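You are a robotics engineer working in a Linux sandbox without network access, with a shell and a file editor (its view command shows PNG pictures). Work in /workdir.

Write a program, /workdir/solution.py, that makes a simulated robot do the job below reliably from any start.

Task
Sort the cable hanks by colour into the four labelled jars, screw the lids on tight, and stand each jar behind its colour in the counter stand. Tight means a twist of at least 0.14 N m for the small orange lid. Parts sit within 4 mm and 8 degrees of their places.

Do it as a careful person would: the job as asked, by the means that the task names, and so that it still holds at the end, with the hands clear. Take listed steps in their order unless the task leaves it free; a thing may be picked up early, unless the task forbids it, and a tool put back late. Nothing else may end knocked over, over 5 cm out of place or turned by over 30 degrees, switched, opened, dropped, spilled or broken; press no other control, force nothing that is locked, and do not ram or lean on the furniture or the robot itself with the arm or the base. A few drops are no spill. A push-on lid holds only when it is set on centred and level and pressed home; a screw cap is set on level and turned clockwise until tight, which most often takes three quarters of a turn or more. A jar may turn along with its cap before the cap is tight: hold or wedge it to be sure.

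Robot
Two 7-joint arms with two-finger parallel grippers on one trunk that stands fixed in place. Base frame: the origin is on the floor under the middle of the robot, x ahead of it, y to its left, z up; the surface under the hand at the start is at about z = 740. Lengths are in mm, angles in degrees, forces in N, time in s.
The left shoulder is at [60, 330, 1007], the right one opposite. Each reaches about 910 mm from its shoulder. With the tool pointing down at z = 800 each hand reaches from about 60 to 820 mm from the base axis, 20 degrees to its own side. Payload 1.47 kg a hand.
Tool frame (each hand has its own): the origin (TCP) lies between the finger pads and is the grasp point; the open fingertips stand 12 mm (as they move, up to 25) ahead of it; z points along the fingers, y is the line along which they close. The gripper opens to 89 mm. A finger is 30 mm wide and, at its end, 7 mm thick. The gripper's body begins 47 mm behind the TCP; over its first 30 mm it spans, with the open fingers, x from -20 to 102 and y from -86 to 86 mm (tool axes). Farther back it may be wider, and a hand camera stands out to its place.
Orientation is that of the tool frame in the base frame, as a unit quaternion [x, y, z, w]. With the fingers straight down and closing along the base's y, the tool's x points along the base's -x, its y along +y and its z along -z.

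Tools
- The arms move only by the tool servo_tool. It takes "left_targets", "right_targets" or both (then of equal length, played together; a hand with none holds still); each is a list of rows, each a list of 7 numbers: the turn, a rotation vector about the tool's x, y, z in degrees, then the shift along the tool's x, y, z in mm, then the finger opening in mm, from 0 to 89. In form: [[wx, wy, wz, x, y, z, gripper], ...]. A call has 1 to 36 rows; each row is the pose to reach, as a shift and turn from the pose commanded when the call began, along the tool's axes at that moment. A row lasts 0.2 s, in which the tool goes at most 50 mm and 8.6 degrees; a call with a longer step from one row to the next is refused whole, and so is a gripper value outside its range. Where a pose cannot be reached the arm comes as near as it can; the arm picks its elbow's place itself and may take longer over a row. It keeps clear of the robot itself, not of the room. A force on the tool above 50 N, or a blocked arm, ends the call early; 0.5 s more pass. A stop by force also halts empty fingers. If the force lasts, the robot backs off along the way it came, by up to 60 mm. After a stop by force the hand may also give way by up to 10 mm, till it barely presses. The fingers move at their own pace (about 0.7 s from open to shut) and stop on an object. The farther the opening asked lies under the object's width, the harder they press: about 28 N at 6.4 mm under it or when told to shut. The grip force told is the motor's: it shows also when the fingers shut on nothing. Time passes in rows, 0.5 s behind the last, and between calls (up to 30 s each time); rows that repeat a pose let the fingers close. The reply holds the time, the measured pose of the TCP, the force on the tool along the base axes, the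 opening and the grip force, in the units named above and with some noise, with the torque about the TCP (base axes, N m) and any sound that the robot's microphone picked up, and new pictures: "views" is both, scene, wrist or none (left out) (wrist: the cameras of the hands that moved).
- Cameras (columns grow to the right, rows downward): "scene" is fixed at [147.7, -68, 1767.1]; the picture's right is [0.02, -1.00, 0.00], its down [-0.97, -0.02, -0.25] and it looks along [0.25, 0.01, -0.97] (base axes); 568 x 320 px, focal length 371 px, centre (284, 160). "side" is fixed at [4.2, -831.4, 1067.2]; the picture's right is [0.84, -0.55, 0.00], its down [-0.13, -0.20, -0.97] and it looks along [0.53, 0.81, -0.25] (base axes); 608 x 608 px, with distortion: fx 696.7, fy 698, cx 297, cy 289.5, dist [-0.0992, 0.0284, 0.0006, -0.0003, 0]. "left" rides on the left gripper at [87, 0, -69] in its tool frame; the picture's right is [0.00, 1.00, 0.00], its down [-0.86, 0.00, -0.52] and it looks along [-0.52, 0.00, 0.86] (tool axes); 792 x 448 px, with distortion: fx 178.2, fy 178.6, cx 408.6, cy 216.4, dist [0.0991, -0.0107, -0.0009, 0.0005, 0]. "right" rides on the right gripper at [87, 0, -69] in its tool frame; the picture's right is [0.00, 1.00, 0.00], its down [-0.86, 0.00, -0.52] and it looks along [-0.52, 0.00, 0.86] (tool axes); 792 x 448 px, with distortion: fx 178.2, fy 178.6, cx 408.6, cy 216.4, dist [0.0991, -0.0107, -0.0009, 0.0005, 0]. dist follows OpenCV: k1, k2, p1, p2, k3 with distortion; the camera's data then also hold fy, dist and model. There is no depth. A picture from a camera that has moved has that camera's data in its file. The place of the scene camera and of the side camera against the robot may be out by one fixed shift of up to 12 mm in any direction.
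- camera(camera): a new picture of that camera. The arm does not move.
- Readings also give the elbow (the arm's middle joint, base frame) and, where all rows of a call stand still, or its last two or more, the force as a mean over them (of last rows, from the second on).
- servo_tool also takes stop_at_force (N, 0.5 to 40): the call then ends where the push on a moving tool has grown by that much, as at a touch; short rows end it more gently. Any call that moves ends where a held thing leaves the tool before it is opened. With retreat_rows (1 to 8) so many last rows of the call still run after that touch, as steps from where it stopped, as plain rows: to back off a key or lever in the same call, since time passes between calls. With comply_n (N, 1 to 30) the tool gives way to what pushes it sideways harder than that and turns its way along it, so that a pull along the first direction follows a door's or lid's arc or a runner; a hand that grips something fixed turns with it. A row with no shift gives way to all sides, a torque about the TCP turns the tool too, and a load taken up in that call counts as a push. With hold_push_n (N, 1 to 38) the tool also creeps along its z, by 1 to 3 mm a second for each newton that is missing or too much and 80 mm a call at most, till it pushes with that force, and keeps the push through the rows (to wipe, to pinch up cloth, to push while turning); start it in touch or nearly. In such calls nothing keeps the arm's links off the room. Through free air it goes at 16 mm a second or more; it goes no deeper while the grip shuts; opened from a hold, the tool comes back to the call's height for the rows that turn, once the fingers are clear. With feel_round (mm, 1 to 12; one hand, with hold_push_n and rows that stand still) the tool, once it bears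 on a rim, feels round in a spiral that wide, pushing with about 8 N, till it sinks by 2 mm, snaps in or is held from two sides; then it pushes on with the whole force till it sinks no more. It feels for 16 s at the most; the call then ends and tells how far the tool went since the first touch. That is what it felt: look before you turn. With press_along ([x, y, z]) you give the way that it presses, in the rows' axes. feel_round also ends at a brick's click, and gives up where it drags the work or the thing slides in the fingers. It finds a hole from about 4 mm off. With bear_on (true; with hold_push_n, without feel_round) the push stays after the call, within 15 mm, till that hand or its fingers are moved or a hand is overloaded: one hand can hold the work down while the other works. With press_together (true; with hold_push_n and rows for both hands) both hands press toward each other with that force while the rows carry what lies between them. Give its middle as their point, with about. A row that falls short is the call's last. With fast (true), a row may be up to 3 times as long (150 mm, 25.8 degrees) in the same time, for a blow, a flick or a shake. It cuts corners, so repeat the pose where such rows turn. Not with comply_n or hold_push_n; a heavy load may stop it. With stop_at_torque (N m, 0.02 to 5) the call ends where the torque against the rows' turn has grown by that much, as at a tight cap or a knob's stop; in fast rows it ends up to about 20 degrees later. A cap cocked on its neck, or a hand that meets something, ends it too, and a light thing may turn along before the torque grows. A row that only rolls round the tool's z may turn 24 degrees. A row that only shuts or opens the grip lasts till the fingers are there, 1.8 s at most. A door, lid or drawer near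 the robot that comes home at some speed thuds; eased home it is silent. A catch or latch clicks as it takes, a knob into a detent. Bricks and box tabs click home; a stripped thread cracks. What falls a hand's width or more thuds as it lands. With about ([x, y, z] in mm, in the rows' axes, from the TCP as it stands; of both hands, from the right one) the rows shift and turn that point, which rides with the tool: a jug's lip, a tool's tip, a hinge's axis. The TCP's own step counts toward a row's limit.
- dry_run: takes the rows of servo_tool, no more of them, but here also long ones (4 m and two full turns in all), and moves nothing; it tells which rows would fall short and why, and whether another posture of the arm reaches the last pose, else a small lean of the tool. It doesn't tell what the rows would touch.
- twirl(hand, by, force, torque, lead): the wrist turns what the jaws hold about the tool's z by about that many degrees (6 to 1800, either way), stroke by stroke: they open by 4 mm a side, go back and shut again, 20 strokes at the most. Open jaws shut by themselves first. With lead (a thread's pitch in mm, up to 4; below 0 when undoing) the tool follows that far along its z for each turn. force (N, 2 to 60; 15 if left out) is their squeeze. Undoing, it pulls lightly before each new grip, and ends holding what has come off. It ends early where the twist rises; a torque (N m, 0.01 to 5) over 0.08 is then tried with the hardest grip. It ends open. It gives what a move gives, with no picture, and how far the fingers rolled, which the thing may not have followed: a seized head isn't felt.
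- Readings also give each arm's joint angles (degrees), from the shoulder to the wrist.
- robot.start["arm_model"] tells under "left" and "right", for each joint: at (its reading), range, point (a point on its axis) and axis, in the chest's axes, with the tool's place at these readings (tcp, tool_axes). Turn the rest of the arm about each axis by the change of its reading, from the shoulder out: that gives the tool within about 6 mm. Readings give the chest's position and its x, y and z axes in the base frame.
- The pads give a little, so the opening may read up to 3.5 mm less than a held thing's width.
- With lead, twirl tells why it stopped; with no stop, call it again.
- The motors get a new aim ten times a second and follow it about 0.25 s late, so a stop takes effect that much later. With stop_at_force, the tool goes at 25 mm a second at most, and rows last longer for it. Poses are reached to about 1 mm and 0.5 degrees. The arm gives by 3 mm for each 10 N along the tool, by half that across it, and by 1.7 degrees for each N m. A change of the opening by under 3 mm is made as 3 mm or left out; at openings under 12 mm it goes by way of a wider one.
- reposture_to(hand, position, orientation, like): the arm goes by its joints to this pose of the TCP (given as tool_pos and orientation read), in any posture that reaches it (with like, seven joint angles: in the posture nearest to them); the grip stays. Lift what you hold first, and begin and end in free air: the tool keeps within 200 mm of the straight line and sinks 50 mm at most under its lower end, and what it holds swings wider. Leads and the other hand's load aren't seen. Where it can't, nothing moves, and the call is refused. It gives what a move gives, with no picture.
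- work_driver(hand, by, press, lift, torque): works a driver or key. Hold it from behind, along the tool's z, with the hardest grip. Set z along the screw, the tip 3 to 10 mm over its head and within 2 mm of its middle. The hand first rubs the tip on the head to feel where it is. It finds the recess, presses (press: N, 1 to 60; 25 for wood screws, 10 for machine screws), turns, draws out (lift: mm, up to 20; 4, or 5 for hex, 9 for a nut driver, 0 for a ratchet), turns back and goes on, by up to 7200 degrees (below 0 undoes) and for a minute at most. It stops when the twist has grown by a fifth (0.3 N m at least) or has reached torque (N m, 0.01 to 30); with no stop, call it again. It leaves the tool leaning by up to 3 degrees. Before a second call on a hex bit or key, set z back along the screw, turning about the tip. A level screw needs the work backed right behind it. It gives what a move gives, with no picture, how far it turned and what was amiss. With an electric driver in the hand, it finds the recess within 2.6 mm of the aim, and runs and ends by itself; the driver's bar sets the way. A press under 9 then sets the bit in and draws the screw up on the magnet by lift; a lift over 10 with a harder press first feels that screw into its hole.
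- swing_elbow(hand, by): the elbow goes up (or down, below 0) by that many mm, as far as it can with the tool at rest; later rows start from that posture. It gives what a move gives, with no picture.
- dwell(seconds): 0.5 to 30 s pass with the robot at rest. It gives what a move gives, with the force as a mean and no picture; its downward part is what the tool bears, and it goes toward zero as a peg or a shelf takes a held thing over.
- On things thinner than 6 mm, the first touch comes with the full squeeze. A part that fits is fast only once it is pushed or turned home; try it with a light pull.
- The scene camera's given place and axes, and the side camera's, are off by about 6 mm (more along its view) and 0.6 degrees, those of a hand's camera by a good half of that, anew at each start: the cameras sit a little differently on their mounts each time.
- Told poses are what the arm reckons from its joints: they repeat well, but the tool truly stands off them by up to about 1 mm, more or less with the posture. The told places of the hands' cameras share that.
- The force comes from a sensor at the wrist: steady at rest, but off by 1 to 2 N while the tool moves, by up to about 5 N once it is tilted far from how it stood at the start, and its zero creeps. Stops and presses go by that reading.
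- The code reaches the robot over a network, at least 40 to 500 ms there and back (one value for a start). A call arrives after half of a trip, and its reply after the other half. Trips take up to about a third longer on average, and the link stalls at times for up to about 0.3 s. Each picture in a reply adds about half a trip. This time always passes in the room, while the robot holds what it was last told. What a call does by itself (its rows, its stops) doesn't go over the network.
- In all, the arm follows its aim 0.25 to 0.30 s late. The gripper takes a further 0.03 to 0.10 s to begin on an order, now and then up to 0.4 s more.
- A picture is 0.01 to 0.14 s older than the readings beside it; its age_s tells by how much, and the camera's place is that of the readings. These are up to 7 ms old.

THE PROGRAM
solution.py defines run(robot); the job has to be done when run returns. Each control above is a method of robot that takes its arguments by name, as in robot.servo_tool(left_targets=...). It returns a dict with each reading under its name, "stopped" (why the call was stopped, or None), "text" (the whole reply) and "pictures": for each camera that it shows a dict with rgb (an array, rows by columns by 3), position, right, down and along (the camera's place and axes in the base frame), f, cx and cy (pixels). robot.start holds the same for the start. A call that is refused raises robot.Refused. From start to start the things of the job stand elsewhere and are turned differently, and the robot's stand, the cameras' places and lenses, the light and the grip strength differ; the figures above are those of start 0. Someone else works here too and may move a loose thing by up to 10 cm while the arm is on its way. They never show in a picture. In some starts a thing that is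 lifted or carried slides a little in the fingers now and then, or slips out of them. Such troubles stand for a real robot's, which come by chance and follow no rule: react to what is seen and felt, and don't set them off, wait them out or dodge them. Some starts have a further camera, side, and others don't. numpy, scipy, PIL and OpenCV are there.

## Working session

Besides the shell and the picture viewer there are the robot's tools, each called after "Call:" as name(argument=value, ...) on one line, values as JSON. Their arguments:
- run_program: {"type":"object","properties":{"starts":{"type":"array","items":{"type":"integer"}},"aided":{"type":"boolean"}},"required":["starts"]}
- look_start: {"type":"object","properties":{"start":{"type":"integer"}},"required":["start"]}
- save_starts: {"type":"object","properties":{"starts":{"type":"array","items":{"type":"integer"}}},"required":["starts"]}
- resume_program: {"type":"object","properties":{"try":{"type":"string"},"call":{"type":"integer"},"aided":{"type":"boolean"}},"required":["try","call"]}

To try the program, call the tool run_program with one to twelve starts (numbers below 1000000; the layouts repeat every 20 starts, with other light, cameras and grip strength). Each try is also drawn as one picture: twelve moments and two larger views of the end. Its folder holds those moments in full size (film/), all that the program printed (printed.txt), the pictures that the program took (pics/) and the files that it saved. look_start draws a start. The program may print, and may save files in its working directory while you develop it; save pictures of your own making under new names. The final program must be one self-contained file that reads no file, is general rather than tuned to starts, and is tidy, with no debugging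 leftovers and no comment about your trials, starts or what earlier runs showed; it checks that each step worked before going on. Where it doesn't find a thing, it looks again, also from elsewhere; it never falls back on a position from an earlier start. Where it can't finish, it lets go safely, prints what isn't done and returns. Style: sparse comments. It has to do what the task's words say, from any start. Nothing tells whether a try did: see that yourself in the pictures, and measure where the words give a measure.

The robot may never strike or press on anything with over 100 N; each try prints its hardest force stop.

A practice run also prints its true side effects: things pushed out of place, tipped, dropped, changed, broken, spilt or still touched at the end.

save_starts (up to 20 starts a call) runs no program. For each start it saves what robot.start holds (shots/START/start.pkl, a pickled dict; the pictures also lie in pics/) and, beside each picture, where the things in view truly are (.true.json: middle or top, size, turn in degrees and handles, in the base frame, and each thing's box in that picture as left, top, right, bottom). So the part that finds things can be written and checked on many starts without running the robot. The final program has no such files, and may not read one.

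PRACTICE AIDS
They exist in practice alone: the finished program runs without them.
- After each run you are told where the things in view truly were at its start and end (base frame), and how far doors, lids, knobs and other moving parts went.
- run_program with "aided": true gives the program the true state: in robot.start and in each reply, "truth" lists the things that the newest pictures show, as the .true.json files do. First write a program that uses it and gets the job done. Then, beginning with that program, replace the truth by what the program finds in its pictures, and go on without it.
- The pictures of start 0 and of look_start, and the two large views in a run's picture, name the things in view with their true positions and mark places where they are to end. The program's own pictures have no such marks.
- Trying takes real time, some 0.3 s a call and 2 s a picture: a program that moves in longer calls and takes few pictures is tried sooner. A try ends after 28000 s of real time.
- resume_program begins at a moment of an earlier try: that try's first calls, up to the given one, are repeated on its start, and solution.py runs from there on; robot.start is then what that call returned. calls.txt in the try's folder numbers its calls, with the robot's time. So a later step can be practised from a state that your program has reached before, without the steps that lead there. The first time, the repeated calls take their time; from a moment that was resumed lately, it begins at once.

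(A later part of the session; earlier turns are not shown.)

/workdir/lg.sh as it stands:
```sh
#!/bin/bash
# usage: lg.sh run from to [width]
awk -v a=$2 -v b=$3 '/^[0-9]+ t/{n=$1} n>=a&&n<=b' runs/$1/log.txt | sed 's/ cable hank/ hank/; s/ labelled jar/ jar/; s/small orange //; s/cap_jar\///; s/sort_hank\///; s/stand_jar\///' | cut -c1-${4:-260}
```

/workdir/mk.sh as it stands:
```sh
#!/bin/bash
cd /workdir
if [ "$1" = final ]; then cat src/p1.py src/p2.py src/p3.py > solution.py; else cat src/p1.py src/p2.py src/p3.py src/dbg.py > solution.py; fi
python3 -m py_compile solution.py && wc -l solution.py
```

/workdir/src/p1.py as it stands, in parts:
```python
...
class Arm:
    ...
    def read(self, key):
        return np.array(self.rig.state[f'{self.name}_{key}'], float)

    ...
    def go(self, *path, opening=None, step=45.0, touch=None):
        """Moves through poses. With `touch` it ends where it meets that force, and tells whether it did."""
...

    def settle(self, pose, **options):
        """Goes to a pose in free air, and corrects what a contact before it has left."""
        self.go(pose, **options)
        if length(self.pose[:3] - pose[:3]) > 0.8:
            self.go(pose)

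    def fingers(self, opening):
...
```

```bash
cd /workdir; python3 - <<'EOF'
def sub(f,*pairs):
    s=open(f).read()
    for a,b in pairs:
        assert s.count(a)==1,(f,a,s.count(a)); s=s.replace(a,b)
    open(f,'w').write(s)
sub('src/p1.py',("def settle(self, pose, **options):","def settle(self, pose):"),("        self.go(pose, **options)\n","        self.go(pose)\n"))
EOF
./mk.sh
```

```text
1388 solution.py
```

Call:
run_program(starts=[284,290,296,297,298,299,281,283,293,282,285,288], aided=true)

```text
start 284: the program ran to its end; ended at 1464 s after 632 calls; force stops 0; side effects: none; picture: runs/016_start284/film.png
truly, at the start (base frame, mm): white labelled jar middle [423.0, -110.0, 818.0], turned -90.0 degrees; white cable hank middle [394.0, 405.0, 762.0], turned 94.0 degrees; white cable hank middle [456.0, -235.0, 762.0], turned 94.0 degrees; pink labelled jar middle [434.0, 292.0, 818.0], turned -74.0 degrees; pink cable hank middle [270.0, 405.0, 762.0], turned 94.0 degrees; pink cable hank middle [332.0, -235.0, 762.0], turned 94.0 degrees; green labelled jar middle [368.0, -15.0, 818.0], turned -40.0 degrees; green cable hank middle [456.0, 405.0, 762.0], turned 94.0 degrees; green cable hank middle [270.0, -235.0, 762.0], turned 94.0 degrees; blue labelled jar middle [368.0, 185.0, 818.0], turned -15.0 degrees; blue cable hank middle [332.0, 405.0, 762.0], turned 94.0 degrees; blue cable hank middle [394.0, -235.0, 762.0], turned 94.0 degrees; small orange lid middle [278.0, 220.0, 756.0], turned 90.0 degrees; small orange lid middle [278.0, 130.0, 756.0], turned 120.0 degrees; small orange lid middle [278.0, 40.0, 756.0], turned 150.0 degrees; small orange lid middle [278.0, -50.0, 756.0], turned 180.0 degrees
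truly, at the end (base frame, mm): white labelled jar middle [498.0, 199.0, 826.0], turned -59.0 degrees; white cable hank middle [506.0, 197.0, 816.0], turned -46.0 degrees; white cable hank middle [490.0, 201.0, 817.0], turned 134.0 degrees; pink labelled jar middle [499.0, 122.0, 826.0], turned -67.0 degrees; pink cable hank middle [492.0, 114.0, 816.0], turned 15.0 degrees; pink cable hank middle [503.0, 126.0, 816.0], turned 25.0 degrees; green labelled jar middle [499.0, 46.0, 826.0], turned -43.0 degrees; green cable hank middle [505.0, 40.0, 816.0], turned -137.0 degrees; green cable hank middle [487.0, 49.0, 816.0], turned 174.0 degrees; blue labelled jar middle [499.0, -29.0, 826.0], turned 14.0 degrees; blue cable hank middle [507.0, -31.0, 816.0], turned -99.0 degrees; blue cable hank middle [485.0, -32.0, 816.0], turned 37.0 degrees; small orange lid middle [499.0, 122.0, 891.0], turned -49.0 degrees; small orange lid middle [499.0, -29.0, 891.0], turned -116.0 degrees; small orange lid middle [498.0, 199.0, 891.0], turned 58.0 degrees; small orange lid middle [499.0, 46.0, 891.0], turned 51.0 degrees
Setback: something slipped out of the left hand.
Setback: the right hand met something on its way down.
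Setback: the right hand met something on its way down.

start 290: the program ran to its end; ended at 966 s after 546 calls; force stops 0; side effects: none; picture: runs/016_start290/film.png
truly, at the start (base frame, mm): white labelled jar middle [591.0, -266.0, 818.0], turned 100.0 degrees; white cable hank middle [544.0, 255.0, 762.0], turned 94.0 degrees; white cable hank middle [606.0, -385.0, 762.0], turned 94.0 degrees; pink labelled jar middle [573.0, 130.0, 818.0], turned -65.0 degrees; pink cable hank middle [420.0, 255.0, 762.0], turned 94.0 degrees; pink cable hank middle [482.0, -385.0, 762.0], turned 94.0 degrees; green labelled jar middle [518.0, -165.0, 818.0], turned -40.0 degrees; green cable hank middle [606.0, 255.0, 762.0], turned 94.0 degrees; green cable hank middle [420.0, -385.0, 762.0], turned 94.0 degrees; blue labelled jar middle [518.0, 35.0, 818.0], turned -15.0 degrees; blue cable hank middle [482.0, 255.0, 762.0], turned 94.0 degrees; blue cable hank middle [544.0, -385.0, 762.0], turned 94.0 degrees; small orange lid middle [431.0, 89.0, 756.0], turned 4.0 degrees; small orange lid middle [428.0, -20.0, 756.0], turned 120.0 degrees; small orange lid middle [428.0, -110.0, 756.0], turned 150.0 degrees; small orange lid middle [428.0, -200.0, 756.0], turned 180.0 degrees
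truly, at the end (base frame, mm): white labelled jar middle [648.0, 50.0, 826.0], turned 87.0 degrees; white cable hank middle [659.0, 57.0, 817.0], turned 17.0 degrees; white cable hank middle [646.0, 50.0, 815.0], turned -113.0 degrees; pink labelled jar middle [649.0, -28.0, 826.0], turned -95.0 degrees; pink cable hank middle [638.0, -28.0, 816.0], turned 21.0 degrees; pink cable hank middle [653.0, -20.0, 814.0], turned -120.0 degrees; green labelled jar middle [649.0, -101.0, 826.0], turned -54.0 degrees; green cable hank middle [653.0, -91.0, 815.0], turned -114.0 degrees; green cable hank middle [652.0, -108.0, 817.0], turned -68.0 degrees; blue labelled jar middle [648.0, -179.0, 826.0], turned 10.0 degrees; blue cable hank middle [641.0, -168.0, 816.0], turned 113.0 degrees; blue cable hank middle [646.0, -186.0, 815.0], turned -34.0 degrees; small orange lid middle [649.0, -28.0, 891.0], turned 67.0 degrees; small orange lid middle [648.0, -179.0, 891.0], turned 175.0 degrees; small orange lid middle [649.0, -101.0, 891.0], turned 2.0 degrees; small orange lid middle [648.0, 50.0, 891.0], turned -65.0 degrees

start 296: the program ran to its end; ended at 924 s after 551 calls; force stops 0; side effects: none; picture: runs/016_start296/film.png
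truly, at the start (base frame, mm): white labelled jar middle [573.0, -160.0, 818.0], turned -90.0 degrees; white cable hank middle [544.0, 355.0, 762.0], turned 94.0 degrees; white cable hank middle [606.0, -285.0, 762.0], turned 94.0 degrees; pink labelled jar middle [572.0, 248.0, 818.0], turned 104.0 degrees; pink cable hank middle [420.0, 355.0, 762.0], turned 94.0 degrees; pink cable hank middle [482.0, -285.0, 762.0], turned 94.0 degrees; green labelled jar middle [518.0, -65.0, 818.0], turned -40.0 degrees; green cable hank middle [606.0, 355.0, 762.0], turned 94.0 degrees; green cable hank middle [420.0, -285.0, 762.0], turned 94.0 degrees; blue labelled jar middle [518.0, 135.0, 818.0], turned -15.0 degrees; blue cable hank middle [482.0, 355.0, 762.0], turned 94.0 degrees; blue cable hank middle [544.0, -285.0, 762.0], turned 94.0 degrees; small orange lid middle [428.0, 170.0, 756.0], turned 90.0 degrees; small orange lid middle [428.0, 80.0, 756.0], turned 120.0 degrees; small orange lid middle [428.0, -10.0, 756.0], turned 150.0 degrees; small orange lid middle [428.0, -100.0, 756.0], turned -180.0 degrees
truly, at the end (base frame, mm): white labelled jar middle [648.0, 149.0, 826.0], turned -118.0 degrees; white cable hank middle [646.0, 157.0, 815.0], turned -76.0 degrees; white cable hank middle [654.0, 144.0, 817.0], turned -97.0 degrees; pink labelled jar middle [649.0, 73.0, 826.0], turned 73.0 degrees; pink cable hank middle [662.0, 71.0, 816.0], turned -20.0 degrees; pink cable hank middle [640.0, 75.0, 815.0], turned 16.0 degrees; green labelled jar middle [649.0, -2.0, 826.0], turned -6.0 degrees; green cable hank middle [641.0, 7.0, 815.0], turned -43.0 degrees; green cable hank middle [652.0, -3.0, 815.0], turned 148.0 degrees; blue labelled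 jar middle [650.0, -78.0, 826.0], turned 15.0 degrees; blue cable hank middle [639.0, -83.0, 816.0], turned 38.0 degrees; blue cable hank middle [649.0, -71.0, 817.0], turned 56.0 degrees; small orange lid middle [649.0, 73.0, 891.0], turned 179.0 degrees; small orange lid middle [650.0, -78.0, 891.0], turned 177.0 degrees; small orange lid middle [648.0, 149.0, 891.0], turned 4.0 degrees; small orange lid middle [649.0, -2.0, 891.0], turned 48.0 degrees

start 297: the program ran to its end; ended at 947 s after 529 calls; force stops 0; side effects: none; picture: runs/016_start297/film.png
truly, at the start (base frame, mm): white labelled jar middle [453.0, -224.0, 818.0], turned 73.0 degrees; white cable hank middle [444.0, 305.0, 762.0], turned 94.0 degrees; white cable hank middle [506.0, -335.0, 762.0], turned 94.0 degrees; pink labelled jar middle [473.0, 180.0, 818.0], turned -65.0 degrees; pink cable hank middle [320.0, 305.0, 762.0], turned 94.0 degrees; pink cable hank middle [382.0, -335.0, 762.0], turned 94.0 degrees; green labelled jar middle [418.0, -115.0, 818.0], turned -40.0 degrees; green cable hank middle [506.0, 305.0, 762.0], turned 94.0 degrees; green cable hank middle [320.0, -335.0, 762.0], turned 94.0 degrees; blue labelled jar middle [418.0, 85.0, 818.0], turned -15.0 degrees; blue cable hank middle [382.0, 305.0, 762.0], turned 94.0 degrees; blue cable hank middle [444.0, -335.0, 762.0], turned 94.0 degrees; small orange lid middle [336.0, 138.0, 756.0], turned -2.0 degrees; small orange lid middle [328.0, 30.0, 756.0], turned 120.0 degrees; small orange lid middle [328.0, -60.0, 756.0], turned 150.0 degrees; small orange lid middle [328.0, -150.0, 756.0], turned -180.0 degrees
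truly, at the end (base frame, mm): white labelled jar middle [547.0, 99.0, 826.0], turned 34.0 degrees; white cable hank middle [559.0, 95.0, 817.0], turned 2.0 degrees; white cable hank middle [537.0, 100.0, 815.0], turned 147.0 degrees; pink labelled jar middle [549.0, 24.0, 826.0], turned -95.0 degrees; pink cable hank middle [551.0, 35.0, 815.0], turned 51.0 degrees; pink cable hank middle [545.0, 20.0, 816.0], turned -60.0 degrees; green labelled jar middle [547.0, -52.0, 826.0], turned -71.0 degrees; green cable hank middle [545.0, -45.0, 816.0], turned 51.0 degrees; green cable hank middle [550.0, -62.0, 816.0], turned -90.0 degrees; blue labelled jar middle [548.0, -129.0, 826.0], turned 14.0 degrees; blue cable hank middle [555.0, -131.0, 816.0], turned 47.0 degrees; blue cable hank middle [542.0, -117.0, 816.0], turned -51.0 degrees; small orange lid middle [548.0, -129.0, 891.0], turned 159.0 degrees; small orange lid middle [549.0, 24.0, 891.0], turned 135.0 degrees; small orange lid middle [547.0, 99.0, 891.0], turned -23.0 degrees; small orange lid middle [547.0, -52.0, 891.0], turned -48.0 degrees

start 298: the program ran to its end; ended at 1067 s after 555 calls; force stops 0; side effects: none; picture: runs/016_start298/film.png
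truly, at the start (base frame, mm): white labelled jar middle [559.0, -266.0, 818.0], turned 176.0 degrees; white cable hank middle [544.0, 255.0, 762.0], turned 94.0 degrees; white cable hank middle [606.0, -385.0, 762.0], turned 94.0 degrees; pink labelled jar middle [573.0, 130.0, 818.0], turned -65.0 degrees; pink cable hank middle [420.0, 255.0, 762.0], turned 94.0 degrees; pink cable hank middle [482.0, -385.0, 762.0], turned 94.0 degrees; green labelled jar middle [518.0, -165.0, 818.0], turned -40.0 degrees; green cable hank middle [606.0, 255.0, 762.0], turned 94.0 degrees; green cable hank middle [420.0, -385.0, 762.0], turned 94.0 degrees; blue labelled jar middle [518.0, 35.0, 818.0], turned -15.0 degrees; blue cable hank middle [482.0, 255.0, 762.0], turned 94.0 degrees; blue cable hank middle [544.0, -385.0, 762.0], turned 94.0 degrees; small orange lid middle [428.0, 70.0, 756.0], turned 90.0 degrees; small orange lid middle [428.0, -20.0, 756.0], turned 120.0 degrees; small orange lid middle [428.0, -110.0, 756.0], turned 150.0 degrees; small orange lid middle [421.0, -215.0, 756.0], turned -47.0 degrees
truly, at the end (base frame, mm): white labelled jar middle [649.0, 50.0, 826.0], turned 115.0 degrees; white cable hank middle [658.0, 55.0, 815.0], turned -145.0 degrees; white cable hank middle [646.0, 47.0, 816.0], turned -113.0 degrees; pink labelled jar middle [649.0, -28.0, 826.0], turned -95.0 degrees; pink cable hank middle [651.0, -36.0, 813.0], turned -171.0 degrees; pink cable hank middle [648.0, -17.0, 815.0], turned -86.0 degrees; green labelled jar middle [648.0, -102.0, 826.0], turned -86.0 degrees; green cable hank middle [638.0, -99.0, 815.0], turned -17.0 degrees; green cable hank middle [656.0, -97.0, 815.0], turned -136.0 degrees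; blue labelled jar middle [649.0, -178.0, 826.0], turned -5.0 degrees; blue cable hank middle [655.0, -174.0, 816.0], turned 91.0 degrees; blue cable hank middle [636.0, -174.0, 816.0], turned 15.0 degrees; small orange lid middle [649.0, 50.0, 891.0], turned 135.0 degrees; small orange lid middle [649.0, -28.0, 891.0], turned 129.0 degrees; small orange lid middle [648.0, -102.0, 891.0], turned 55.0 degrees; small orange lid middle [649.0, -178.0, 891.0], turned 67.0 degrees
Setback: the right hand met something on its way down.

start 299: the program ran to its end; ended at 981 s after 533 calls; force stops 0; side effects: none; picture: runs/016_start299/film.png
truly, at the start (base frame, mm): white labelled jar middle [557.0, -253.0, 818.0], turned -8.0 degrees; white cable hank middle [544.0, 255.0, 762.0], turned 94.0 degrees; white cable hank middle [606.0, -385.0, 762.0], turned 94.0 degrees; pink labelled jar middle [573.0, 130.0, 818.0], turned -65.0 degrees; pink cable hank middle [420.0, 255.0, 762.0], turned 94.0 degrees; pink cable hank middle [482.0, -385.0, 762.0], turned 94.0 degrees; green labelled jar middle [518.0, -165.0, 818.0], turned -40.0 degrees; green cable hank middle [606.0, 255.0, 762.0], turned 94.0 degrees; green cable hank middle [420.0, -385.0, 762.0], turned 94.0 degrees; blue labelled jar middle [518.0, 35.0, 818.0], turned -15.0 degrees; blue cable hank middle [482.0, 255.0, 762.0], turned 94.0 degrees; blue cable hank middle [544.0, -385.0, 762.0], turned 94.0 degrees; small orange lid middle [428.0, 70.0, 756.0], turned 90.0 degrees; small orange lid middle [428.0, -20.0, 756.0], turned 120.0 degrees; small orange lid middle [428.0, -110.0, 756.0], turned 150.0 degrees; small orange lid middle [428.0, -200.0, 756.0], turned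 -180.0 degrees
truly, at the end (base frame, mm): white labelled jar middle [648.0, 50.0, 826.0], turned -68.0 degrees; white cable hank middle [641.0, 42.0, 816.0], turned -145.0 degrees; white cable hank middle [662.0, 51.0, 816.0], turned -149.0 degrees; pink labelled jar middle [649.0, -25.0, 826.0], turned -95.0 degrees; pink cable hank middle [647.0, -36.0, 816.0], turned -113.0 degrees; pink cable hank middle [646.0, -17.0, 815.0], turned -69.0 degrees; green labelled jar middle [648.0, -102.0, 826.0], turned -71.0 degrees; green cable hank middle [643.0, -107.0, 816.0], turned -7.0 degrees; green cable hank middle [657.0, -95.0, 815.0], turned -146.0 degrees; blue labelled jar middle [649.0, -178.0, 826.0], turned 14.0 degrees; blue cable hank middle [649.0, -164.0, 817.0], turned 82.0 degrees; blue cable hank middle [648.0, -181.0, 815.0], turned -19.0 degrees; small orange lid middle [648.0, 50.0, 891.0], turned -145.0 degrees; small orange lid middle [649.0, -25.0, 891.0], turned 133.0 degrees; small orange lid middle [648.0, -102.0, 891.0], turned 1.0 degrees; small orange lid middle [649.0, -178.0, 891.0], turned 31.0 degrees

start 281: the program ran to its end; ended at 1072 s after 540 calls; force stops 0; side effects: none; picture: runs/016_start281/film.png
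truly, at the start (base frame, mm): white labelled jar middle [410.0, -324.0, 818.0], turned 170.0 degrees; white cable hank middle [394.0, 205.0, 762.0], turned 94.0 degrees; white cable hank middle [456.0, -435.0, 762.0], turned 94.0 degrees; pink labelled jar middle [423.0, 80.0, 818.0], turned -65.0 degrees; pink cable hank middle [270.0, 205.0, 762.0], turned 94.0 degrees; pink cable hank middle [332.0, -435.0, 762.0], turned 94.0 degrees; green labelled jar middle [371.0, -226.0, 818.0], turned 131.0 degrees; green cable hank middle [456.0, 205.0, 762.0], turned 94.0 degrees; green cable hank middle [270.0, -435.0, 762.0], turned 94.0 degrees; blue labelled jar middle [368.0, -15.0, 818.0], turned -15.0 degrees; blue cable hank middle [332.0, 205.0, 762.0], turned 94.0 degrees; blue cable hank middle [394.0, -435.0, 762.0], turned 94.0 degrees; small orange lid middle [278.0, 20.0, 756.0], turned 90.0 degrees; small orange lid middle [278.0, -70.0, 756.0], turned 120.0 degrees; small orange lid middle [278.0, -160.0, 756.0], turned 150.0 degrees; small orange lid middle [278.0, -250.0, 756.0], turned -180.0 degrees
truly, at the end (base frame, mm): white labelled jar middle [497.0, -1.0, 826.0], turned -100.0 degrees; white cable hank middle [489.0, -7.0, 815.0], turned 40.0 degrees; white cable hank middle [499.0, 4.0, 813.0], turned -121.0 degrees; pink labelled jar middle [499.0, -78.0, 826.0], turned -66.0 degrees; pink cable hank middle [491.0, -75.0, 816.0], turned -39.0 degrees; pink cable hank middle [505.0, -79.0, 817.0], turned -15.0 degrees; green labelled jar middle [498.0, -152.0, 826.0], turned 100.0 degrees; green cable hank middle [493.0, -142.0, 815.0], turned -64.0 degrees; green cable hank middle [505.0, -152.0, 814.0], turned 165.0 degrees;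 blue labelled jar middle [498.0, -227.0, 826.0], turned -74.0 degrees; blue cable hank middle [497.0, -236.0, 814.0], turned 156.0 degrees; blue cable hank middle [504.0, -216.0, 816.0], turned -77.0 degrees; small orange lid middle [498.0, -227.0, 891.0], turned -156.0 degrees; small orange lid middle [499.0, -78.0, 891.0], turned -173.0 degrees; small orange lid middle [498.0, -152.0, 891.0], turned -45.0 degrees; small orange lid middle [497.0, -1.0, 891.0], turned -67.0 degrees

start 283: the program ran to its end; ended at 1248 s after 566 calls; force stops 0; side effects: none; picture: runs/016_start283/film.png
truly, at the start (base frame, mm): white labelled jar middle [423.0, -160.0, 818.0], turned -90.0 degrees; white cable hank middle [394.0, 355.0, 762.0], turned 94.0 degrees; white cable hank middle [456.0, -285.0, 762.0], turned 94.0 degrees; pink labelled jar middle [423.0, 230.0, 818.0], turned -65.0 degrees; pink cable hank middle [270.0, 355.0, 762.0], turned 94.0 degrees; pink cable hank middle [332.0, -285.0, 762.0], turned 94.0 degrees; green labelled jar middle [368.0, -65.0, 818.0], turned -40.0 degrees; green cable hank middle [456.0, 355.0, 762.0], turned 94.0 degrees; green cable hank middle [270.0, -285.0, 762.0], turned 94.0 degrees; blue labelled jar middle [375.0, 127.0, 818.0], turned -61.0 degrees; blue cable hank middle [332.0, 355.0, 762.0], turned 94.0 degrees; blue cable hank middle [394.0, -285.0, 762.0], turned 94.0 degrees; small orange lid middle [278.0, 170.0, 756.0], turned 90.0 degrees; small orange lid middle [278.0, 80.0, 756.0], turned 120.0 degrees; small orange lid middle [278.0, -10.0, 756.0], turned 150.0 degrees; small orange lid middle [278.0, -100.0, 756.0], turned -180.0 degrees
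truly, at the end (base frame, mm): white labelled jar middle [497.0, 150.0, 826.0], turned -93.0 degrees; white cable hank middle [495.0, 158.0, 816.0], turned 22.0 degrees; white cable hank middle [492.0, 140.0, 816.0], turned 83.0 degrees; pink labelled jar middle [499.0, 73.0, 826.0], turned -94.0 degrees; pink cable hank middle [505.0, 82.0, 816.0], turned -110.0 degrees; pink cable hank middle [502.0, 65.0, 816.0], turned -76.0 degrees; green labelled jar middle [498.0, -3.0, 826.0], turned -69.0 degrees; green cable hank middle [487.0, -4.0, 816.0], turned 176.0 degrees; green cable hank middle [506.0, 2.0, 816.0], turned 17.0 degrees; blue labelled jar middle [499.0, -80.0, 826.0], turned -1.0 degrees; blue cable hank middle [507.0, -74.0, 816.0], turned -92.0 degrees; blue cable hank middle [496.0, -88.0, 815.0], turned 66.0 degrees; small orange lid middle [498.0, -3.0, 891.0], turned -88.0 degrees; small orange lid middle [499.0, -80.0, 891.0], turned -85.0 degrees; small orange lid middle [499.0, 73.0, 891.0], turned -64.0 degrees; small orange lid middle [497.0, 150.0, 891.0], turned -36.0 degrees
Setback: the lid is not where it was.

start 293: the program ran to its end; ended at 1059 s after 582 calls; force stops 0; side effects: none; picture: runs/016_start293/film.png
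truly, at the start (base frame, mm): white labelled jar middle [404.0, -221.0, 818.0], turned -96.0 degrees; white cable hank middle [394.0, 305.0, 762.0], turned 94.0 degrees; white cable hank middle [456.0, -335.0, 762.0], turned 94.0 degrees; pink labelled jar middle [423.0, 180.0, 818.0], turned -65.0 degrees; pink cable hank middle [270.0, 305.0, 762.0], turned 94.0 degrees; pink cable hank middle [332.0, -335.0, 762.0], turned 94.0 degrees; green labelled jar middle [368.0, -115.0, 818.0], turned -40.0 degrees; green cable hank middle [456.0, 305.0, 762.0], turned 94.0 degrees; green cable hank middle [270.0, -335.0, 762.0], turned 94.0 degrees; blue labelled jar middle [368.0, 85.0, 818.0], turned -15.0 degrees; blue cable hank middle [332.0, 305.0, 762.0], turned 94.0 degrees; blue cable hank middle [394.0, -335.0, 762.0], turned 94.0 degrees; small orange lid middle [278.0, 120.0, 756.0], turned 90.0 degrees; small orange lid middle [278.0, 30.0, 756.0], turned 120.0 degrees; small orange lid middle [278.0, -60.0, 756.0], turned 150.0 degrees; small orange lid middle [278.0, -150.0, 756.0], turned -180.0 degrees
truly, at the end (base frame, mm): white labelled jar middle [498.0, 99.0, 826.0], turned -127.0 degrees; white cable hank middle [505.0, 93.0, 816.0], turned -85.0 degrees; white cable hank middle [497.0, 107.0, 815.0], turned -57.0 degrees; pink labelled jar middle [499.0, 23.0, 826.0], turned -135.0 degrees; pink cable hank middle [505.0, 33.0, 815.0], turned -118.0 degrees; pink cable hank middle [505.0, 17.0, 817.0], turned -77.0 degrees; green labelled jar middle [499.0, -52.0, 826.0], turned -69.0 degrees; green cable hank middle [507.0, -55.0, 816.0], turned -147.0 degrees; green cable hank middle [489.0, -57.0, 815.0], turned 31.0 degrees; blue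 labelled jar middle [498.0, -128.0, 826.0], turned 44.0 degrees; blue cable hank middle [492.0, -123.0, 816.0], turned -79.0 degrees; blue cable hank middle [498.0, -138.0, 815.0], turned 101.0 degrees; small orange lid middle [499.0, 23.0, 891.0], turned -159.0 degrees; small orange lid middle [498.0, 99.0, 891.0], turned -46.0 degrees; small orange lid middle [499.0, -52.0, 891.0], turned -24.0 degrees; small orange lid middle [498.0, -128.0, 891.0], turned 4.0 degrees
Setback: the right hand met something on its way down.

start 282: the program ran to its end; ended at 1118 s after 539 calls; force stops 0; side effects: none; picture: runs/016_start282/film.png
truly, at the start (base frame, mm): white labelled jar middle [523.0, -110.0, 818.0], turned -90.0 degrees; white cable hank middle [494.0, 405.0, 762.0], turned 94.0 degrees; white cable hank middle [556.0, -235.0, 762.0], turned 94.0 degrees; pink labelled jar middle [523.0, 280.0, 818.0], turned -65.0 degrees; pink cable hank middle [370.0, 405.0, 762.0], turned 94.0 degrees; pink cable hank middle [432.0, -235.0, 762.0], turned 94.0 degrees; green labelled jar middle [468.0, -15.0, 818.0], turned -40.0 degrees; green cable hank middle [556.0, 405.0, 762.0], turned 94.0 degrees; green cable hank middle [370.0, -235.0, 762.0], turned 94.0 degrees; blue labelled jar middle [468.0, 185.0, 818.0], turned -15.0 degrees; blue cable hank middle [432.0, 405.0, 762.0], turned 94.0 degrees; blue cable hank middle [494.0, -235.0, 762.0], turned 94.0 degrees; small orange lid middle [369.0, 231.0, 756.0], turned 165.0 degrees; small orange lid middle [378.0, 130.0, 756.0], turned 120.0 degrees; small orange lid middle [378.0, 40.0, 756.0], turned 150.0 degrees; small orange lid middle [378.0, -50.0, 756.0], turned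 -180.0 degrees
truly, at the end (base frame, mm): white labelled jar middle [598.0, 199.0, 826.0], turned -145.0 degrees; white cable hank middle [605.0, 208.0, 815.0], turned -126.0 degrees; white cable hank middle [598.0, 193.0, 816.0], turned -142.0 degrees; pink labelled jar middle [597.0, 122.0, 826.0], turned -5.0 degrees; pink cable hank middle [589.0, 125.0, 816.0], turned 125.0 degrees; pink cable hank middle [598.0, 109.0, 816.0], turned 124.0 degrees; green labelled jar middle [598.0, 46.0, 826.0], turned -62.0 degrees; green cable hank middle [598.0, 32.0, 816.0], turned 68.0 degrees; green cable hank middle [598.0, 51.0, 815.0], turned -23.0 degrees; blue labelled jar middle [597.0, -28.0, 826.0], turned 8.0 degrees; blue cable hank middle [590.0, -16.0, 816.0], turned 142.0 degrees; blue cable hank middle [599.0, -29.0, 814.0], turned -38.0 degrees; small orange lid middle [597.0, -28.0, 891.0], turned 133.0 degrees; small orange lid middle [598.0, 46.0, 891.0], turned -28.0 degrees; small orange lid middle [598.0, 199.0, 891.0], turned -20.0 degrees; small orange lid middle [597.0, 122.0, 891.0], turned 58.0 degrees

start 285: the program ran to its end; ended at 927 s after 542 calls; force stops 0; side effects: none; picture: runs/016_start285/film.png
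truly, at the start (base frame, mm): white labelled jar middle [523.0, -210.0, 818.0], turned -90.0 degrees; white cable hank middle [494.0, 305.0, 762.0], turned 94.0 degrees; white cable hank middle [556.0, -335.0, 762.0], turned 94.0 degrees; pink labelled jar middle [523.0, 180.0, 818.0], turned -65.0 degrees; pink cable hank middle [370.0, 305.0, 762.0], turned 94.0 degrees; pink cable hank middle [432.0, -335.0, 762.0], turned 94.0 degrees; green labelled jar middle [486.0, -115.0, 818.0], turned 88.0 degrees; green cable hank middle [556.0, 305.0, 762.0], turned 94.0 degrees; green cable hank middle [370.0, -335.0, 762.0], turned 94.0 degrees; blue labelled jar middle [468.0, 85.0, 818.0], turned -15.0 degrees; blue cable hank middle [432.0, 305.0, 762.0], turned 94.0 degrees; blue cable hank middle [494.0, -335.0, 762.0], turned 94.0 degrees; small orange lid middle [378.0, 120.0, 756.0], turned 90.0 degrees; small orange lid middle [378.0, 30.0, 756.0], turned 120.0 degrees; small orange lid middle [378.0, -60.0, 756.0], turned 150.0 degrees; small orange lid middle [378.0, -150.0, 756.0], turned -180.0 degrees
truly, at the end (base frame, mm): white labelled jar middle [598.0, 101.0, 826.0], turned -72.0 degrees; white cable hank middle [595.0, 108.0, 816.0], turned 83.0 degrees; white cable hank middle [600.0, 94.0, 817.0], turned -94.0 degrees; pink labelled jar middle [599.0, 23.0, 826.0], turned -95.0 degrees; pink cable hank middle [606.0, 30.0, 814.0], turned 8.0 degrees; pink cable hank middle [589.0, 21.0, 815.0], turned 59.0 degrees; green labelled jar middle [599.0, -53.0, 826.0], turned 58.0 degrees; green cable hank middle [593.0, -58.0, 816.0], turned 0.0 degrees; green cable hank middle [609.0, -50.0, 815.0], turned -175.0 degrees; blue labelled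 jar middle [600.0, -128.0, 826.0], turned 14.0 degrees; blue cable hank middle [594.0, -124.0, 816.0], turned 97.0 degrees; blue cable hank middle [610.0, -137.0, 817.0], turned -48.0 degrees; small orange lid middle [600.0, -128.0, 891.0], turned -152.0 degrees; small orange lid middle [599.0, 23.0, 891.0], turned 133.0 degrees; small orange lid middle [598.0, 101.0, 891.0], turned 56.0 degrees; small orange lid middle [599.0, -53.0, 891.0], turned 68.0 degrees

start 288: the program ran to its end; ended at 954 s after 553 calls; force stops 0; side effects: none; picture: runs/016_start288/film.png
truly, at the start (base frame, mm): white labelled jar middle [458.0, -146.0, 818.0], turned 87.0 degrees; white cable hank middle [444.0, 355.0, 762.0], turned 94.0 degrees; white cable hank middle [506.0, -285.0, 762.0], turned 94.0 degrees; pink labelled jar middle [473.0, 230.0, 818.0], turned -65.0 degrees; pink cable hank middle [320.0, 355.0, 762.0], turned 94.0 degrees; pink cable hank middle [382.0, -285.0, 762.0], turned 94.0 degrees; green labelled jar middle [418.0, -65.0, 818.0], turned -40.0 degrees; green cable hank middle [506.0, 355.0, 762.0], turned 94.0 degrees; green cable hank middle [320.0, -285.0, 762.0], turned 94.0 degrees; blue labelled jar middle [427.0, 126.0, 818.0], turned 164.0 degrees; blue cable hank middle [382.0, 355.0, 762.0], turned 94.0 degrees; blue cable hank middle [444.0, -285.0, 762.0], turned 94.0 degrees; small orange lid middle [328.0, 170.0, 756.0], turned 90.0 degrees; small orange lid middle [328.0, 80.0, 756.0], turned 120.0 degrees; small orange lid middle [328.0, -10.0, 756.0], turned 150.0 degrees; small orange lid middle [328.0, -100.0, 756.0], turned -180.0 degrees
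truly, at the end (base frame, mm): white labelled jar middle [548.0, 150.0, 826.0], turned 13.0 degrees; white cable hank middle [537.0, 150.0, 816.0], turned -35.0 degrees; white cable hank middle [553.0, 149.0, 815.0], turned 0.0 degrees; pink labelled jar middle [549.0, 73.0, 826.0], turned -94.0 degrees; pink cable hank middle [539.0, 79.0, 815.0], turned -27.0 degrees; pink cable hank middle [557.0, 76.0, 817.0], turned -14.0 degrees; green labelled jar middle [549.0, -3.0, 826.0], turned -72.0 degrees; green cable hank middle [546.0, 2.0, 816.0], turned 104.0 degrees; green cable hank middle [556.0, -10.0, 817.0], turned -77.0 degrees; blue labelled jar middle [549.0, -79.0, 826.0], turned 153.0 degrees; blue cable hank middle [542.0, -75.0, 816.0], turned 122.0 degrees; blue cable hank middle [554.0, -85.0, 817.0], turned -60.0 degrees; small orange lid middle [549.0, 73.0, 891.0], turned 135.0 degrees; small orange lid middle [549.0, -79.0, 891.0], turned -172.0 degrees; small orange lid middle [548.0, 150.0, 891.0], turned -49.0 degrees; small orange lid middle [549.0, -3.0, 891.0], turned -35.0 degrees
Setback: the lid is not where it was.
```

```bash
cd /workdir; for r in 284 298 293 283 288; do echo == $r; grep -B4 -A0 "PRINT" runs/016_start$r/log.txt | cut -c1-200; done
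```

```text
== 284
214 t539.3 cap_jar/hold_jar/go r [362.6 181.6 815.8 19.2 80.1] q [48 41 30 122 -126 83 152] F [0.5 -0.8 -2.2] T [0.11 -0.32 0.11] w 80.0 
215 t541.5 cap_jar/hold_jar/fingers r [362.6 181.6 816.1 19.2 80.1] q [48 41 30 123 -126 83 152] F [0.5 -0.5 -2.3] T [0.10 -0.33 0.08] w 53.6 
216 t543.2 cap_jar/seat_lid/go l [378.2 447.2 1029.3 17.7 -0.0] q [-5 -28 -12 132 -6 75 3] F [0.8 0.4 0.0] T [-0.04 0.11 0.00] w 0.0 ['heard: thud', 'stopped in row 4 (left hand): the held thing left 
      > small orange lid [360.0 512.0 752.0] yaw -107.0 tilt 8 rel [2 -68 277]
PRINT Setback: something slipped out of the left hand.
--
390 t0.0 PIC hold_jar-see_jar r
   SEE jar pink [442.8 296.4] err [-0.2 -0.6]
391 t922.3 cap_jar/hold_jar/go r [437.5 295.4 938.3 18.8 79.7] q [70 38 0 94 -110 55 135] F [0.0 -0.6 -1.9] T [0.08 -0.29 0.06] w 79.6 
392 t926.2 cap_jar/hold_jar/go r [438.2 294.8 882.7 18.9 79.8] q [71 44 0 93 -112 57 140] F [0.1 -0.5 -1.9] T [0.08 -0.29 0.04] w 79.6 ["stopped in row 14 (right hand): the force on the tool changed b
PRINT Setback: the right hand met something on its way down.
--
416 t0.0 PIC hold_jar-see_jar r
   SEE jar pink [442.9 296.2] err [-0.1 -0.8]
417 t993.2 cap_jar/hold_jar/go r [437.4 294.2 938.4 19.0 80.3] q [71 38 0 94 -110 56 135] F [0.1 -0.9 -1.7] T [0.08 -0.26 0.10] w 79.6 
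418 t997.1 cap_jar/hold_jar/go r [437.1 294.6 883.4 18.8 79.5] q [71 44 0 93 -112 57 140] F [0.3 -1.1 -2.0] T [0.11 -0.29 0.14] w 79.6 ["stopped in row 14 (right hand): the force on the tool changed b
PRINT Setback: the right hand met something on its way down.
== 298
   SEE lid [453.4 -104.6 761.3] axis [0.6 -4.1] err [-30.7 -11.0 -2.7] true tilt 0
266 t541.5 take_lid/grasp/go r [454.1 -104.3 802.4 99.8 0.1] q [26 12 4 132 -2 36 -69] F [-0.5 -0.2 -0.2] T [0.05 -0.08 0.00] w 78.4 
      > small orange lid [523.0 -81.0 756.0] yaw 150.0 tilt 0 rel [11 72 47]
267 t543.8 take_lid/grasp/go r [454.4 -103.9 777.2 99.8 0.2] q [26 16 4 132 -2 31 -68] F [-1.3 -0.3 1.4] T [0.03 -0.14 -0.01] w 78.7 ["stopped in row 7 (right hand): the force on the tool changed by a
PRINT Setback: the right hand met something on its way down.
== 293
   SEE lid [281.7 -136.4 760.9] axis [-0.5 0.0] err [-1.2 -8.4 -3.1] true tilt 0
237 t470.8 take_lid/grasp/go r [282.5 -136.0 802.6 160.1 -0.3] q [53 -15 -13 164 -7 31 -114] F [0.1 -0.2 -0.2] T [0.03 0.03 -0.01] w 78.7 
      > small orange lid [295.0 -76.0 756.0] yaw -178.0 tilt 0 rel [9 61 47]
238 t472.9 take_lid/grasp/go r [281.8 -135.7 779.8 160.1 0.1] q [54 -10 -14 165 -5 25 -116] F [-1.6 -0.5 2.2] T [0.20 -0.04 0.05] w 78.1 ["stopped in row 7 (right hand): the force on the tool changed 
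PRINT Setback: the right hand met something on its way down.
== 283
216 t526.2 cap_jar/take_lid/go r [279.1 -8.3 802.7 100.1 0.1] q [37 3 19 145 -1 32 -44] F [0.1 0.9 -0.5] T [-0.17 0.00 0.02] w 76.0 
      > small orange lid [333.0 8.0 756.0] yaw 146.0 tilt 0 rel [6 56 46]
217 t0.0 PIC take_lid-see_lid r
      > small orange lid [343.0 11.0 756.0] yaw 146.0 tilt 0 rel [8 66 46]
PRINT Setback: the lid is not where it was.
== 288
141 t292.0 cap_jar/take_lid/go l [326.6 171.1 801.6 -59.9 -0.3] q [24 -11 7 161 2 31 -30] F [0.0 0.2 0.6] T [-0.03 0.00 -0.02] w 78.5 
      > small orange lid [355.0 198.0 756.0] yaw 92.0 tilt 0 rel [-9 -38 46]
142 t0.0 PIC take_lid-see_lid l
      > small orange lid [361.0 204.0 756.0] yaw 91.0 tilt 0 rel [-11 -46 46]
PRINT Setback: the lid is not where it was.
```

View /workdir/runs/016_start284/film.png

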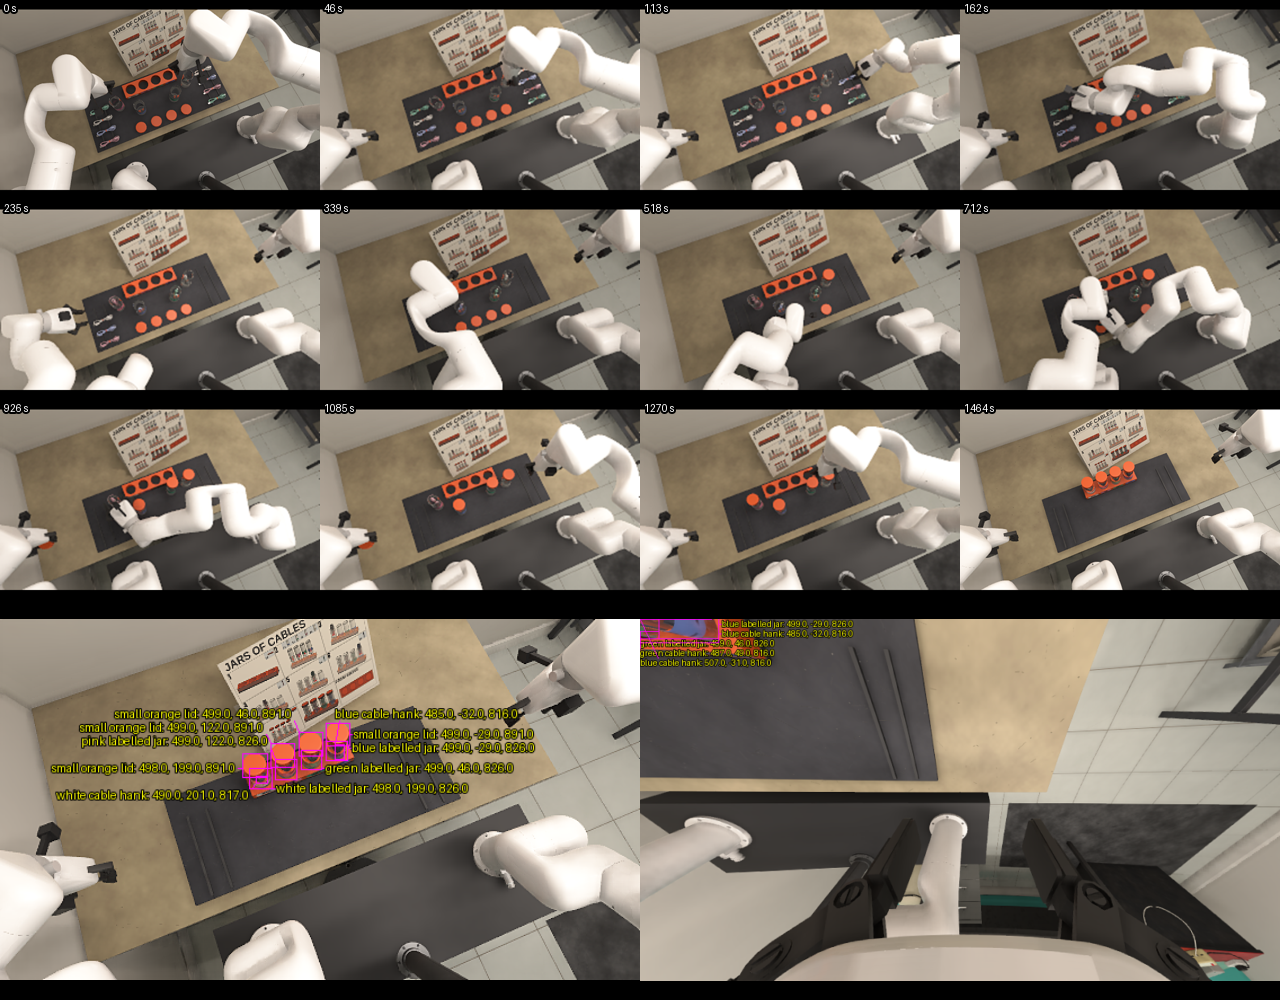

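```bash
cd /workdir; grep -E "HOLD|JARS|SCREWED|PRINT|shift_jar/let_go" runs/016_start284/log.txt | cut -c1-220; ./lg.sh 016_start284 389 394 330;  ./lg.sh 016_start284 440 470 150 | grep hold_jar
```

```text
   JARS white[422.1 -110.6][-0.9 -0.6] pink[434.1 291.2][0.1 -0.8] green[367.8 -15.4][-0.2 -0.4] blue[368.6 184.7][0.6 -0.3]
   JARS white[422.2 -110.9][-0.8 -0.9] pink[442.8 296.1][-0.2 -0.9] green[367.9 -15.5][-0.1 -0.5] blue[368.4 184.8][0.4 -0.2]
   HOLD 0.7s white left
   SCREWED white 444 [424.0, -110.0, 883.0]
   HOLD 0.5s blue right
PRINT Setback: something slipped out of the left hand.
   JARS white[422.5 -110.7][-1.5 -0.7]L892 pink[443.1 296.0][0.1 -1.0] green[368.0 -15.6][-0.0 -0.6] blue[369.2 183.4][0.2 -0.6]
   HOLD 0.5s blue right
   SCREWED blue 444 [370.0, 183.0, 883.0]
316 t757.1 shift_jar/let_go/fingers r [412.9 -15.4 870.8 79.9 -0.3] q [29 8 13 124 -3 48 -36] F [-0.6 0.0 0.4] T [0.00 -0.09 -0.01] w 75.7 
   HOLD 6.5s green left
   SCREWED green 444 [415.0, -15.0, 883.0]
   HOLD 4.4s pink right
PRINT Setback: the right hand met something on its way down.
   JARS white[422.0 -110.4][-2.0 -0.4]L891 pink[443.0 296.0][-0.0 -1.0] green[413.6 -15.7][-0.4 -0.7]L891 blue[369.4 181.7][0.4 -2.3]L892
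   HOLD 2.3s pink right
PRINT Setback: the right hand met something on its way down.
   JARS white[422.8 -111.2][-1.2 -1.2]L891 pink[443.0 296.1][-0.0 -0.9] green[413.8 -16.4][-0.2 -1.4]L891 blue[369.8 182.4][0.8 -1.6]L892
   HOLD 2.1s pink right
   SCREWED pink 448 [444.0, 296.0, 883.0]
   JARS white[422.2 -109.9][-1.8 0.1]L892 pink[443.2 294.7][0.2 -2.3]L890 green[413.6 -15.3][-0.4 -0.3]L891 blue[369.8 182.4][0.8 -1.6]L892
   JARS white[499.6 198.8][1.6 -0.2]L895P pink[500.7 121.8][1.7 -0.2]L894P green[499.9 45.1][0.9 -0.9]L895P blue[498.6 -30.2][-0.4 -1.2]L896P
389 t918.3 hold_jar/go r [390.5 278.2 1004.1 18.5 15.5] q [50 40 26 60 -30 74 57] F [-0.4 0.1 0.0] T [-0.02 -0.07 -0.03] w 79.6 
390 t0.0 PIC hold_jar-see_jar r
   SEE jar pink [442.8 296.4] err [-0.2 -0.6]
391 t922.3 hold_jar/go r [437.5 295.4 938.3 18.8 79.7] q [70 38 0 94 -110 55 135] F [0.0 -0.6 -1.9] T [0.08 -0.29 0.06] w 79.6 
392 t926.2 hold_jar/go r [438.2 294.8 882.7 18.9 79.8] q [71 44 0 93 -112 57 140] F [0.1 -0.5 -1.9] T [0.08 -0.29 0.04] w 79.6 ["stopped in row 14 (right hand): the force on the tool changed by as much as was asked; the commanded pose now lies on the row's line, as far along as the tool got"]
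PRINT Setback: the right hand met something on its way down.
393 t928.1 withdraw/rest/go r [436.9 293.6 1038.6 18.7 80.0] q [68 29 2 94 -104 53 123] F [0.4 -0.8 -2.0] T [0.09 -0.30 0.11] w 79.6 
394 t932.0 withdraw/rest/unwind r [329.5 -406.0 1038.0 0.0 0.0] q [-4 -40 -9 139 -6 81 -9] F [-0.6 0.0 0.1] T [0.01 -0.10 -0.02] w 79.6 
459 t1112.3 hold_jar/go r [390.6 278.6 999.2 18.7 15.1] q [50 41 27 60 -30 74 57] F [0.0 -0.2 0.0] T [0.04 -0.01 -0.02] w 79.6 
460 t0.0 PIC hold_jar-see_jar r
461 t1116.5 hold_jar/go r [437.3 294.2 937.0 18.7 79.7] q [70 38 1 94 -110 56 134] F [0.6 -1.0 -2.1] T [0.11 -0.30 0.14] w 79.6 
462 t1122.5 hold_jar/go r [437.2 295.2 815.6 18.1 80.0] q [71 53 1 89 -115 61 145] F [0.5 -1.0 -2.0] T [0.11 -0.30 0.14] w 79.6 
463 t1124.5 hold_jar/fingers r [437.3 294.8 815.2 18.1 80.3] q [71 53 1 89 -115 61 145] F [0.6 -1.0 -1.9] T [0.09 -0.28 0.12] w 53.6 
```

```bash
cd /workdir; for r in runs/016_* runs/015_*; do awk -v r=$r '/^[0-9]+ t/{l=$0} /> .* jar/{ if (l ~ /put_hank/) {split(l,a," "); print r, a[1], a[3], $0}}' $r/log.txt; done | cut -c1-170 | head -40
```

```text
runs/016_start281 82 sort_hank/put_hank/go       > green labelled jar [373.0 -225.0 819.0] yaw 131.0 tilt 2 rel [-71 -2 74]
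runs/016_start281 83 put_hank/let_go/fingers       > green labelled jar [371.0 -226.0 818.0] yaw 131.0 tilt 0 rel [-72 1 74]
runs/016_start281 94 sort_hank/put_hank/go       > white labelled jar [412.0 -324.0 819.0] yaw 169.0 tilt 2 rel [-73 -1 74]
runs/016_start281 95 put_hank/let_go/fingers       > white labelled jar [410.0 -324.0 818.0] yaw 169.0 tilt 0 rel [-74 0 73]
runs/016_start281 106 sort_hank/put_hank/go       > blue labelled jar [364.0 -10.0 820.0] yaw -15.0 tilt 5 rel [-73 4 71]
runs/016_start281 107 put_hank/let_go/fingers       > blue labelled jar [368.0 -15.0 818.0] yaw -15.0 tilt 0 rel [-73 -1 74]
runs/016_start281 118 sort_hank/put_hank/go       > pink labelled jar [429.0 79.0 820.0] yaw -65.0 tilt 5 rel [-76 -6 77]
runs/016_start281 119 put_hank/let_go/fingers       > pink labelled jar [423.0 80.0 818.0] yaw -65.0 tilt 0 rel [-78 0 78]
runs/016_start282 82 sort_hank/put_hank/go       > green labelled jar [452.0 -11.0 820.0] yaw -91.0 tilt 5 rel [-74 -17 67]
runs/016_start282 83 put_hank/let_go/fingers       > green labelled jar [448.0 -15.0 818.0] yaw -91.0 tilt 0 rel [-79 -18 64]
runs/016_start282 97 sort_hank/put_hank/go       > white labelled jar [528.0 -113.0 820.0] yaw -85.0 tilt 4 rel [-74 1 68]
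runs/016_start282 98 put_hank/let_go/fingers       > white labelled jar [522.0 -112.0 818.0] yaw -85.0 tilt 0 rel [-80 3 64]
runs/016_start282 109 sort_hank/put_hank/go       > blue labelled jar [471.0 183.0 819.0] yaw -21.0 tilt 2 rel [-85 2 78]
runs/016_start282 110 sort_hank/put_hank/go       > blue labelled jar [470.0 186.0 818.0] yaw -21.0 tilt 0 rel [-154 -0 130]
runs/016_start282 124 sort_hank/put_hank/go       > pink labelled jar [521.0 278.0 819.0] yaw -65.0 tilt 2 rel [-73 -1 69]
runs/016_start282 125 put_hank/let_go/fingers       > pink labelled jar [523.0 280.0 818.0] yaw -65.0 tilt 0 rel [-73 -1 72]
runs/016_start283 83 sort_hank/put_hank/go       > green labelled jar [369.0 -61.0 819.0] yaw -39.0 tilt 3 rel [-76 -1 68]
runs/016_start283 84 put_hank/let_go/fingers       > green labelled jar [369.0 -65.0 818.0] yaw -39.0 tilt 0 rel [-74 -2 72]
runs/016_start283 119 sort_hank/put_hank/go       > pink labelled jar [427.0 228.0 819.0] yaw -65.0 tilt 4 rel [-70 -5 74]
runs/016_start283 120 put_hank/let_go/fingers       > pink labelled jar [423.0 230.0 818.0] yaw -65.0 tilt 0 rel [-72 -1 74]
runs/016_start284 95 sort_hank/put_hank/go       > white labelled jar [422.0 -103.0 820.0] yaw -89.0 tilt 6 rel [-76 -2 65]
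runs/016_start284 96 put_hank/let_go/fingers       > white labelled jar [423.0 -110.0 818.0] yaw -89.0 tilt 0 rel [-74 -1 72]
runs/016_start284 119 sort_hank/put_hank/go       > pink labelled jar [444.0 293.0 819.0] yaw -97.0 tilt 3 rel [-72 -12 71]
runs/016_start284 120 put_hank/let_go/fingers       > pink labelled jar [443.0 297.0 818.0] yaw -97.0 tilt 0 rel [-76 -11 69]
runs/016_start285 96 sort_hank/put_hank/go       > white labelled jar [518.0 -217.0 820.0] yaw -102.0 tilt 5 rel [-73 7 69]
runs/016_start285 97 put_hank/let_go/fingers       > white labelled jar [524.0 -215.0 818.0] yaw -102.0 tilt 0 rel [-71 5 75]
runs/016_start285 108 sort_hank/put_hank/go       > blue labelled jar [467.0 79.0 820.0] yaw -15.0 tilt 5 rel [-75 5 68]
runs/016_start285 109 put_hank/let_go/fingers       > blue labelled jar [468.0 85.0 818.0] yaw -15.0 tilt 0 rel [-73 1 74]
runs/016_start285 120 sort_hank/put_hank/go       > pink labelled jar [520.0 178.0 819.0] yaw -65.0 tilt 3 rel [-73 1 70]
runs/016_start285 121 put_hank/let_go/fingers       > pink labelled jar [523.0 180.0 818.0] yaw -65.0 tilt 0 rel [-73 0 74]
runs/016_start288 82 sort_hank/put_hank/go       > green labelled jar [420.0 -71.0 820.0] yaw -41.0 tilt 5 rel [-74 5 69]
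runs/016_start288 83 put_hank/let_go/fingers       > green labelled jar [419.0 -65.0 818.0] yaw -42.0 tilt 0 rel [-72 1 74]
runs/016_start288 94 sort_hank/put_hank/go       > white labelled jar [463.0 -140.0 820.0] yaw 74.0 tilt 4 rel [-70 -8 75]
runs/016_start288 95 put_hank/let_go/fingers       > white labelled jar [458.0 -140.0 818.0] yaw 73.0 tilt 0 rel [-74 -6 72]
runs/016_start288 106 sort_hank/put_hank/go       > blue labelled jar [428.0 119.0 820.0] yaw 154.0 tilt 5 rel [-75 5 67]
runs/016_start288 107 put_hank/let_go/fingers       > blue labelled jar [431.0 124.0 818.0] yaw 153.0 tilt 0 rel [-73 6 73]
runs/016_start288 118 sort_hank/put_hank/go       > pink labelled jar [476.0 233.0 819.0] yaw -65.0 tilt 3 rel [-70 2 75]
runs/016_start288 119 put_hank/let_go/fingers       > pink labelled jar [473.0 230.0 818.0] yaw -64.0 tilt 0 rel [-74 1 72]
runs/016_start290 82 sort_hank/put_hank/go       > green labelled jar [519.0 -168.0 819.0] yaw -24.0 tilt 2 rel [-70 2 74]
runs/016_start290 83 put_hank/let_go/fingers       > green labelled jar [519.0 -170.0 818.0] yaw -24.0 tilt 0 rel [-71 4 75]
```

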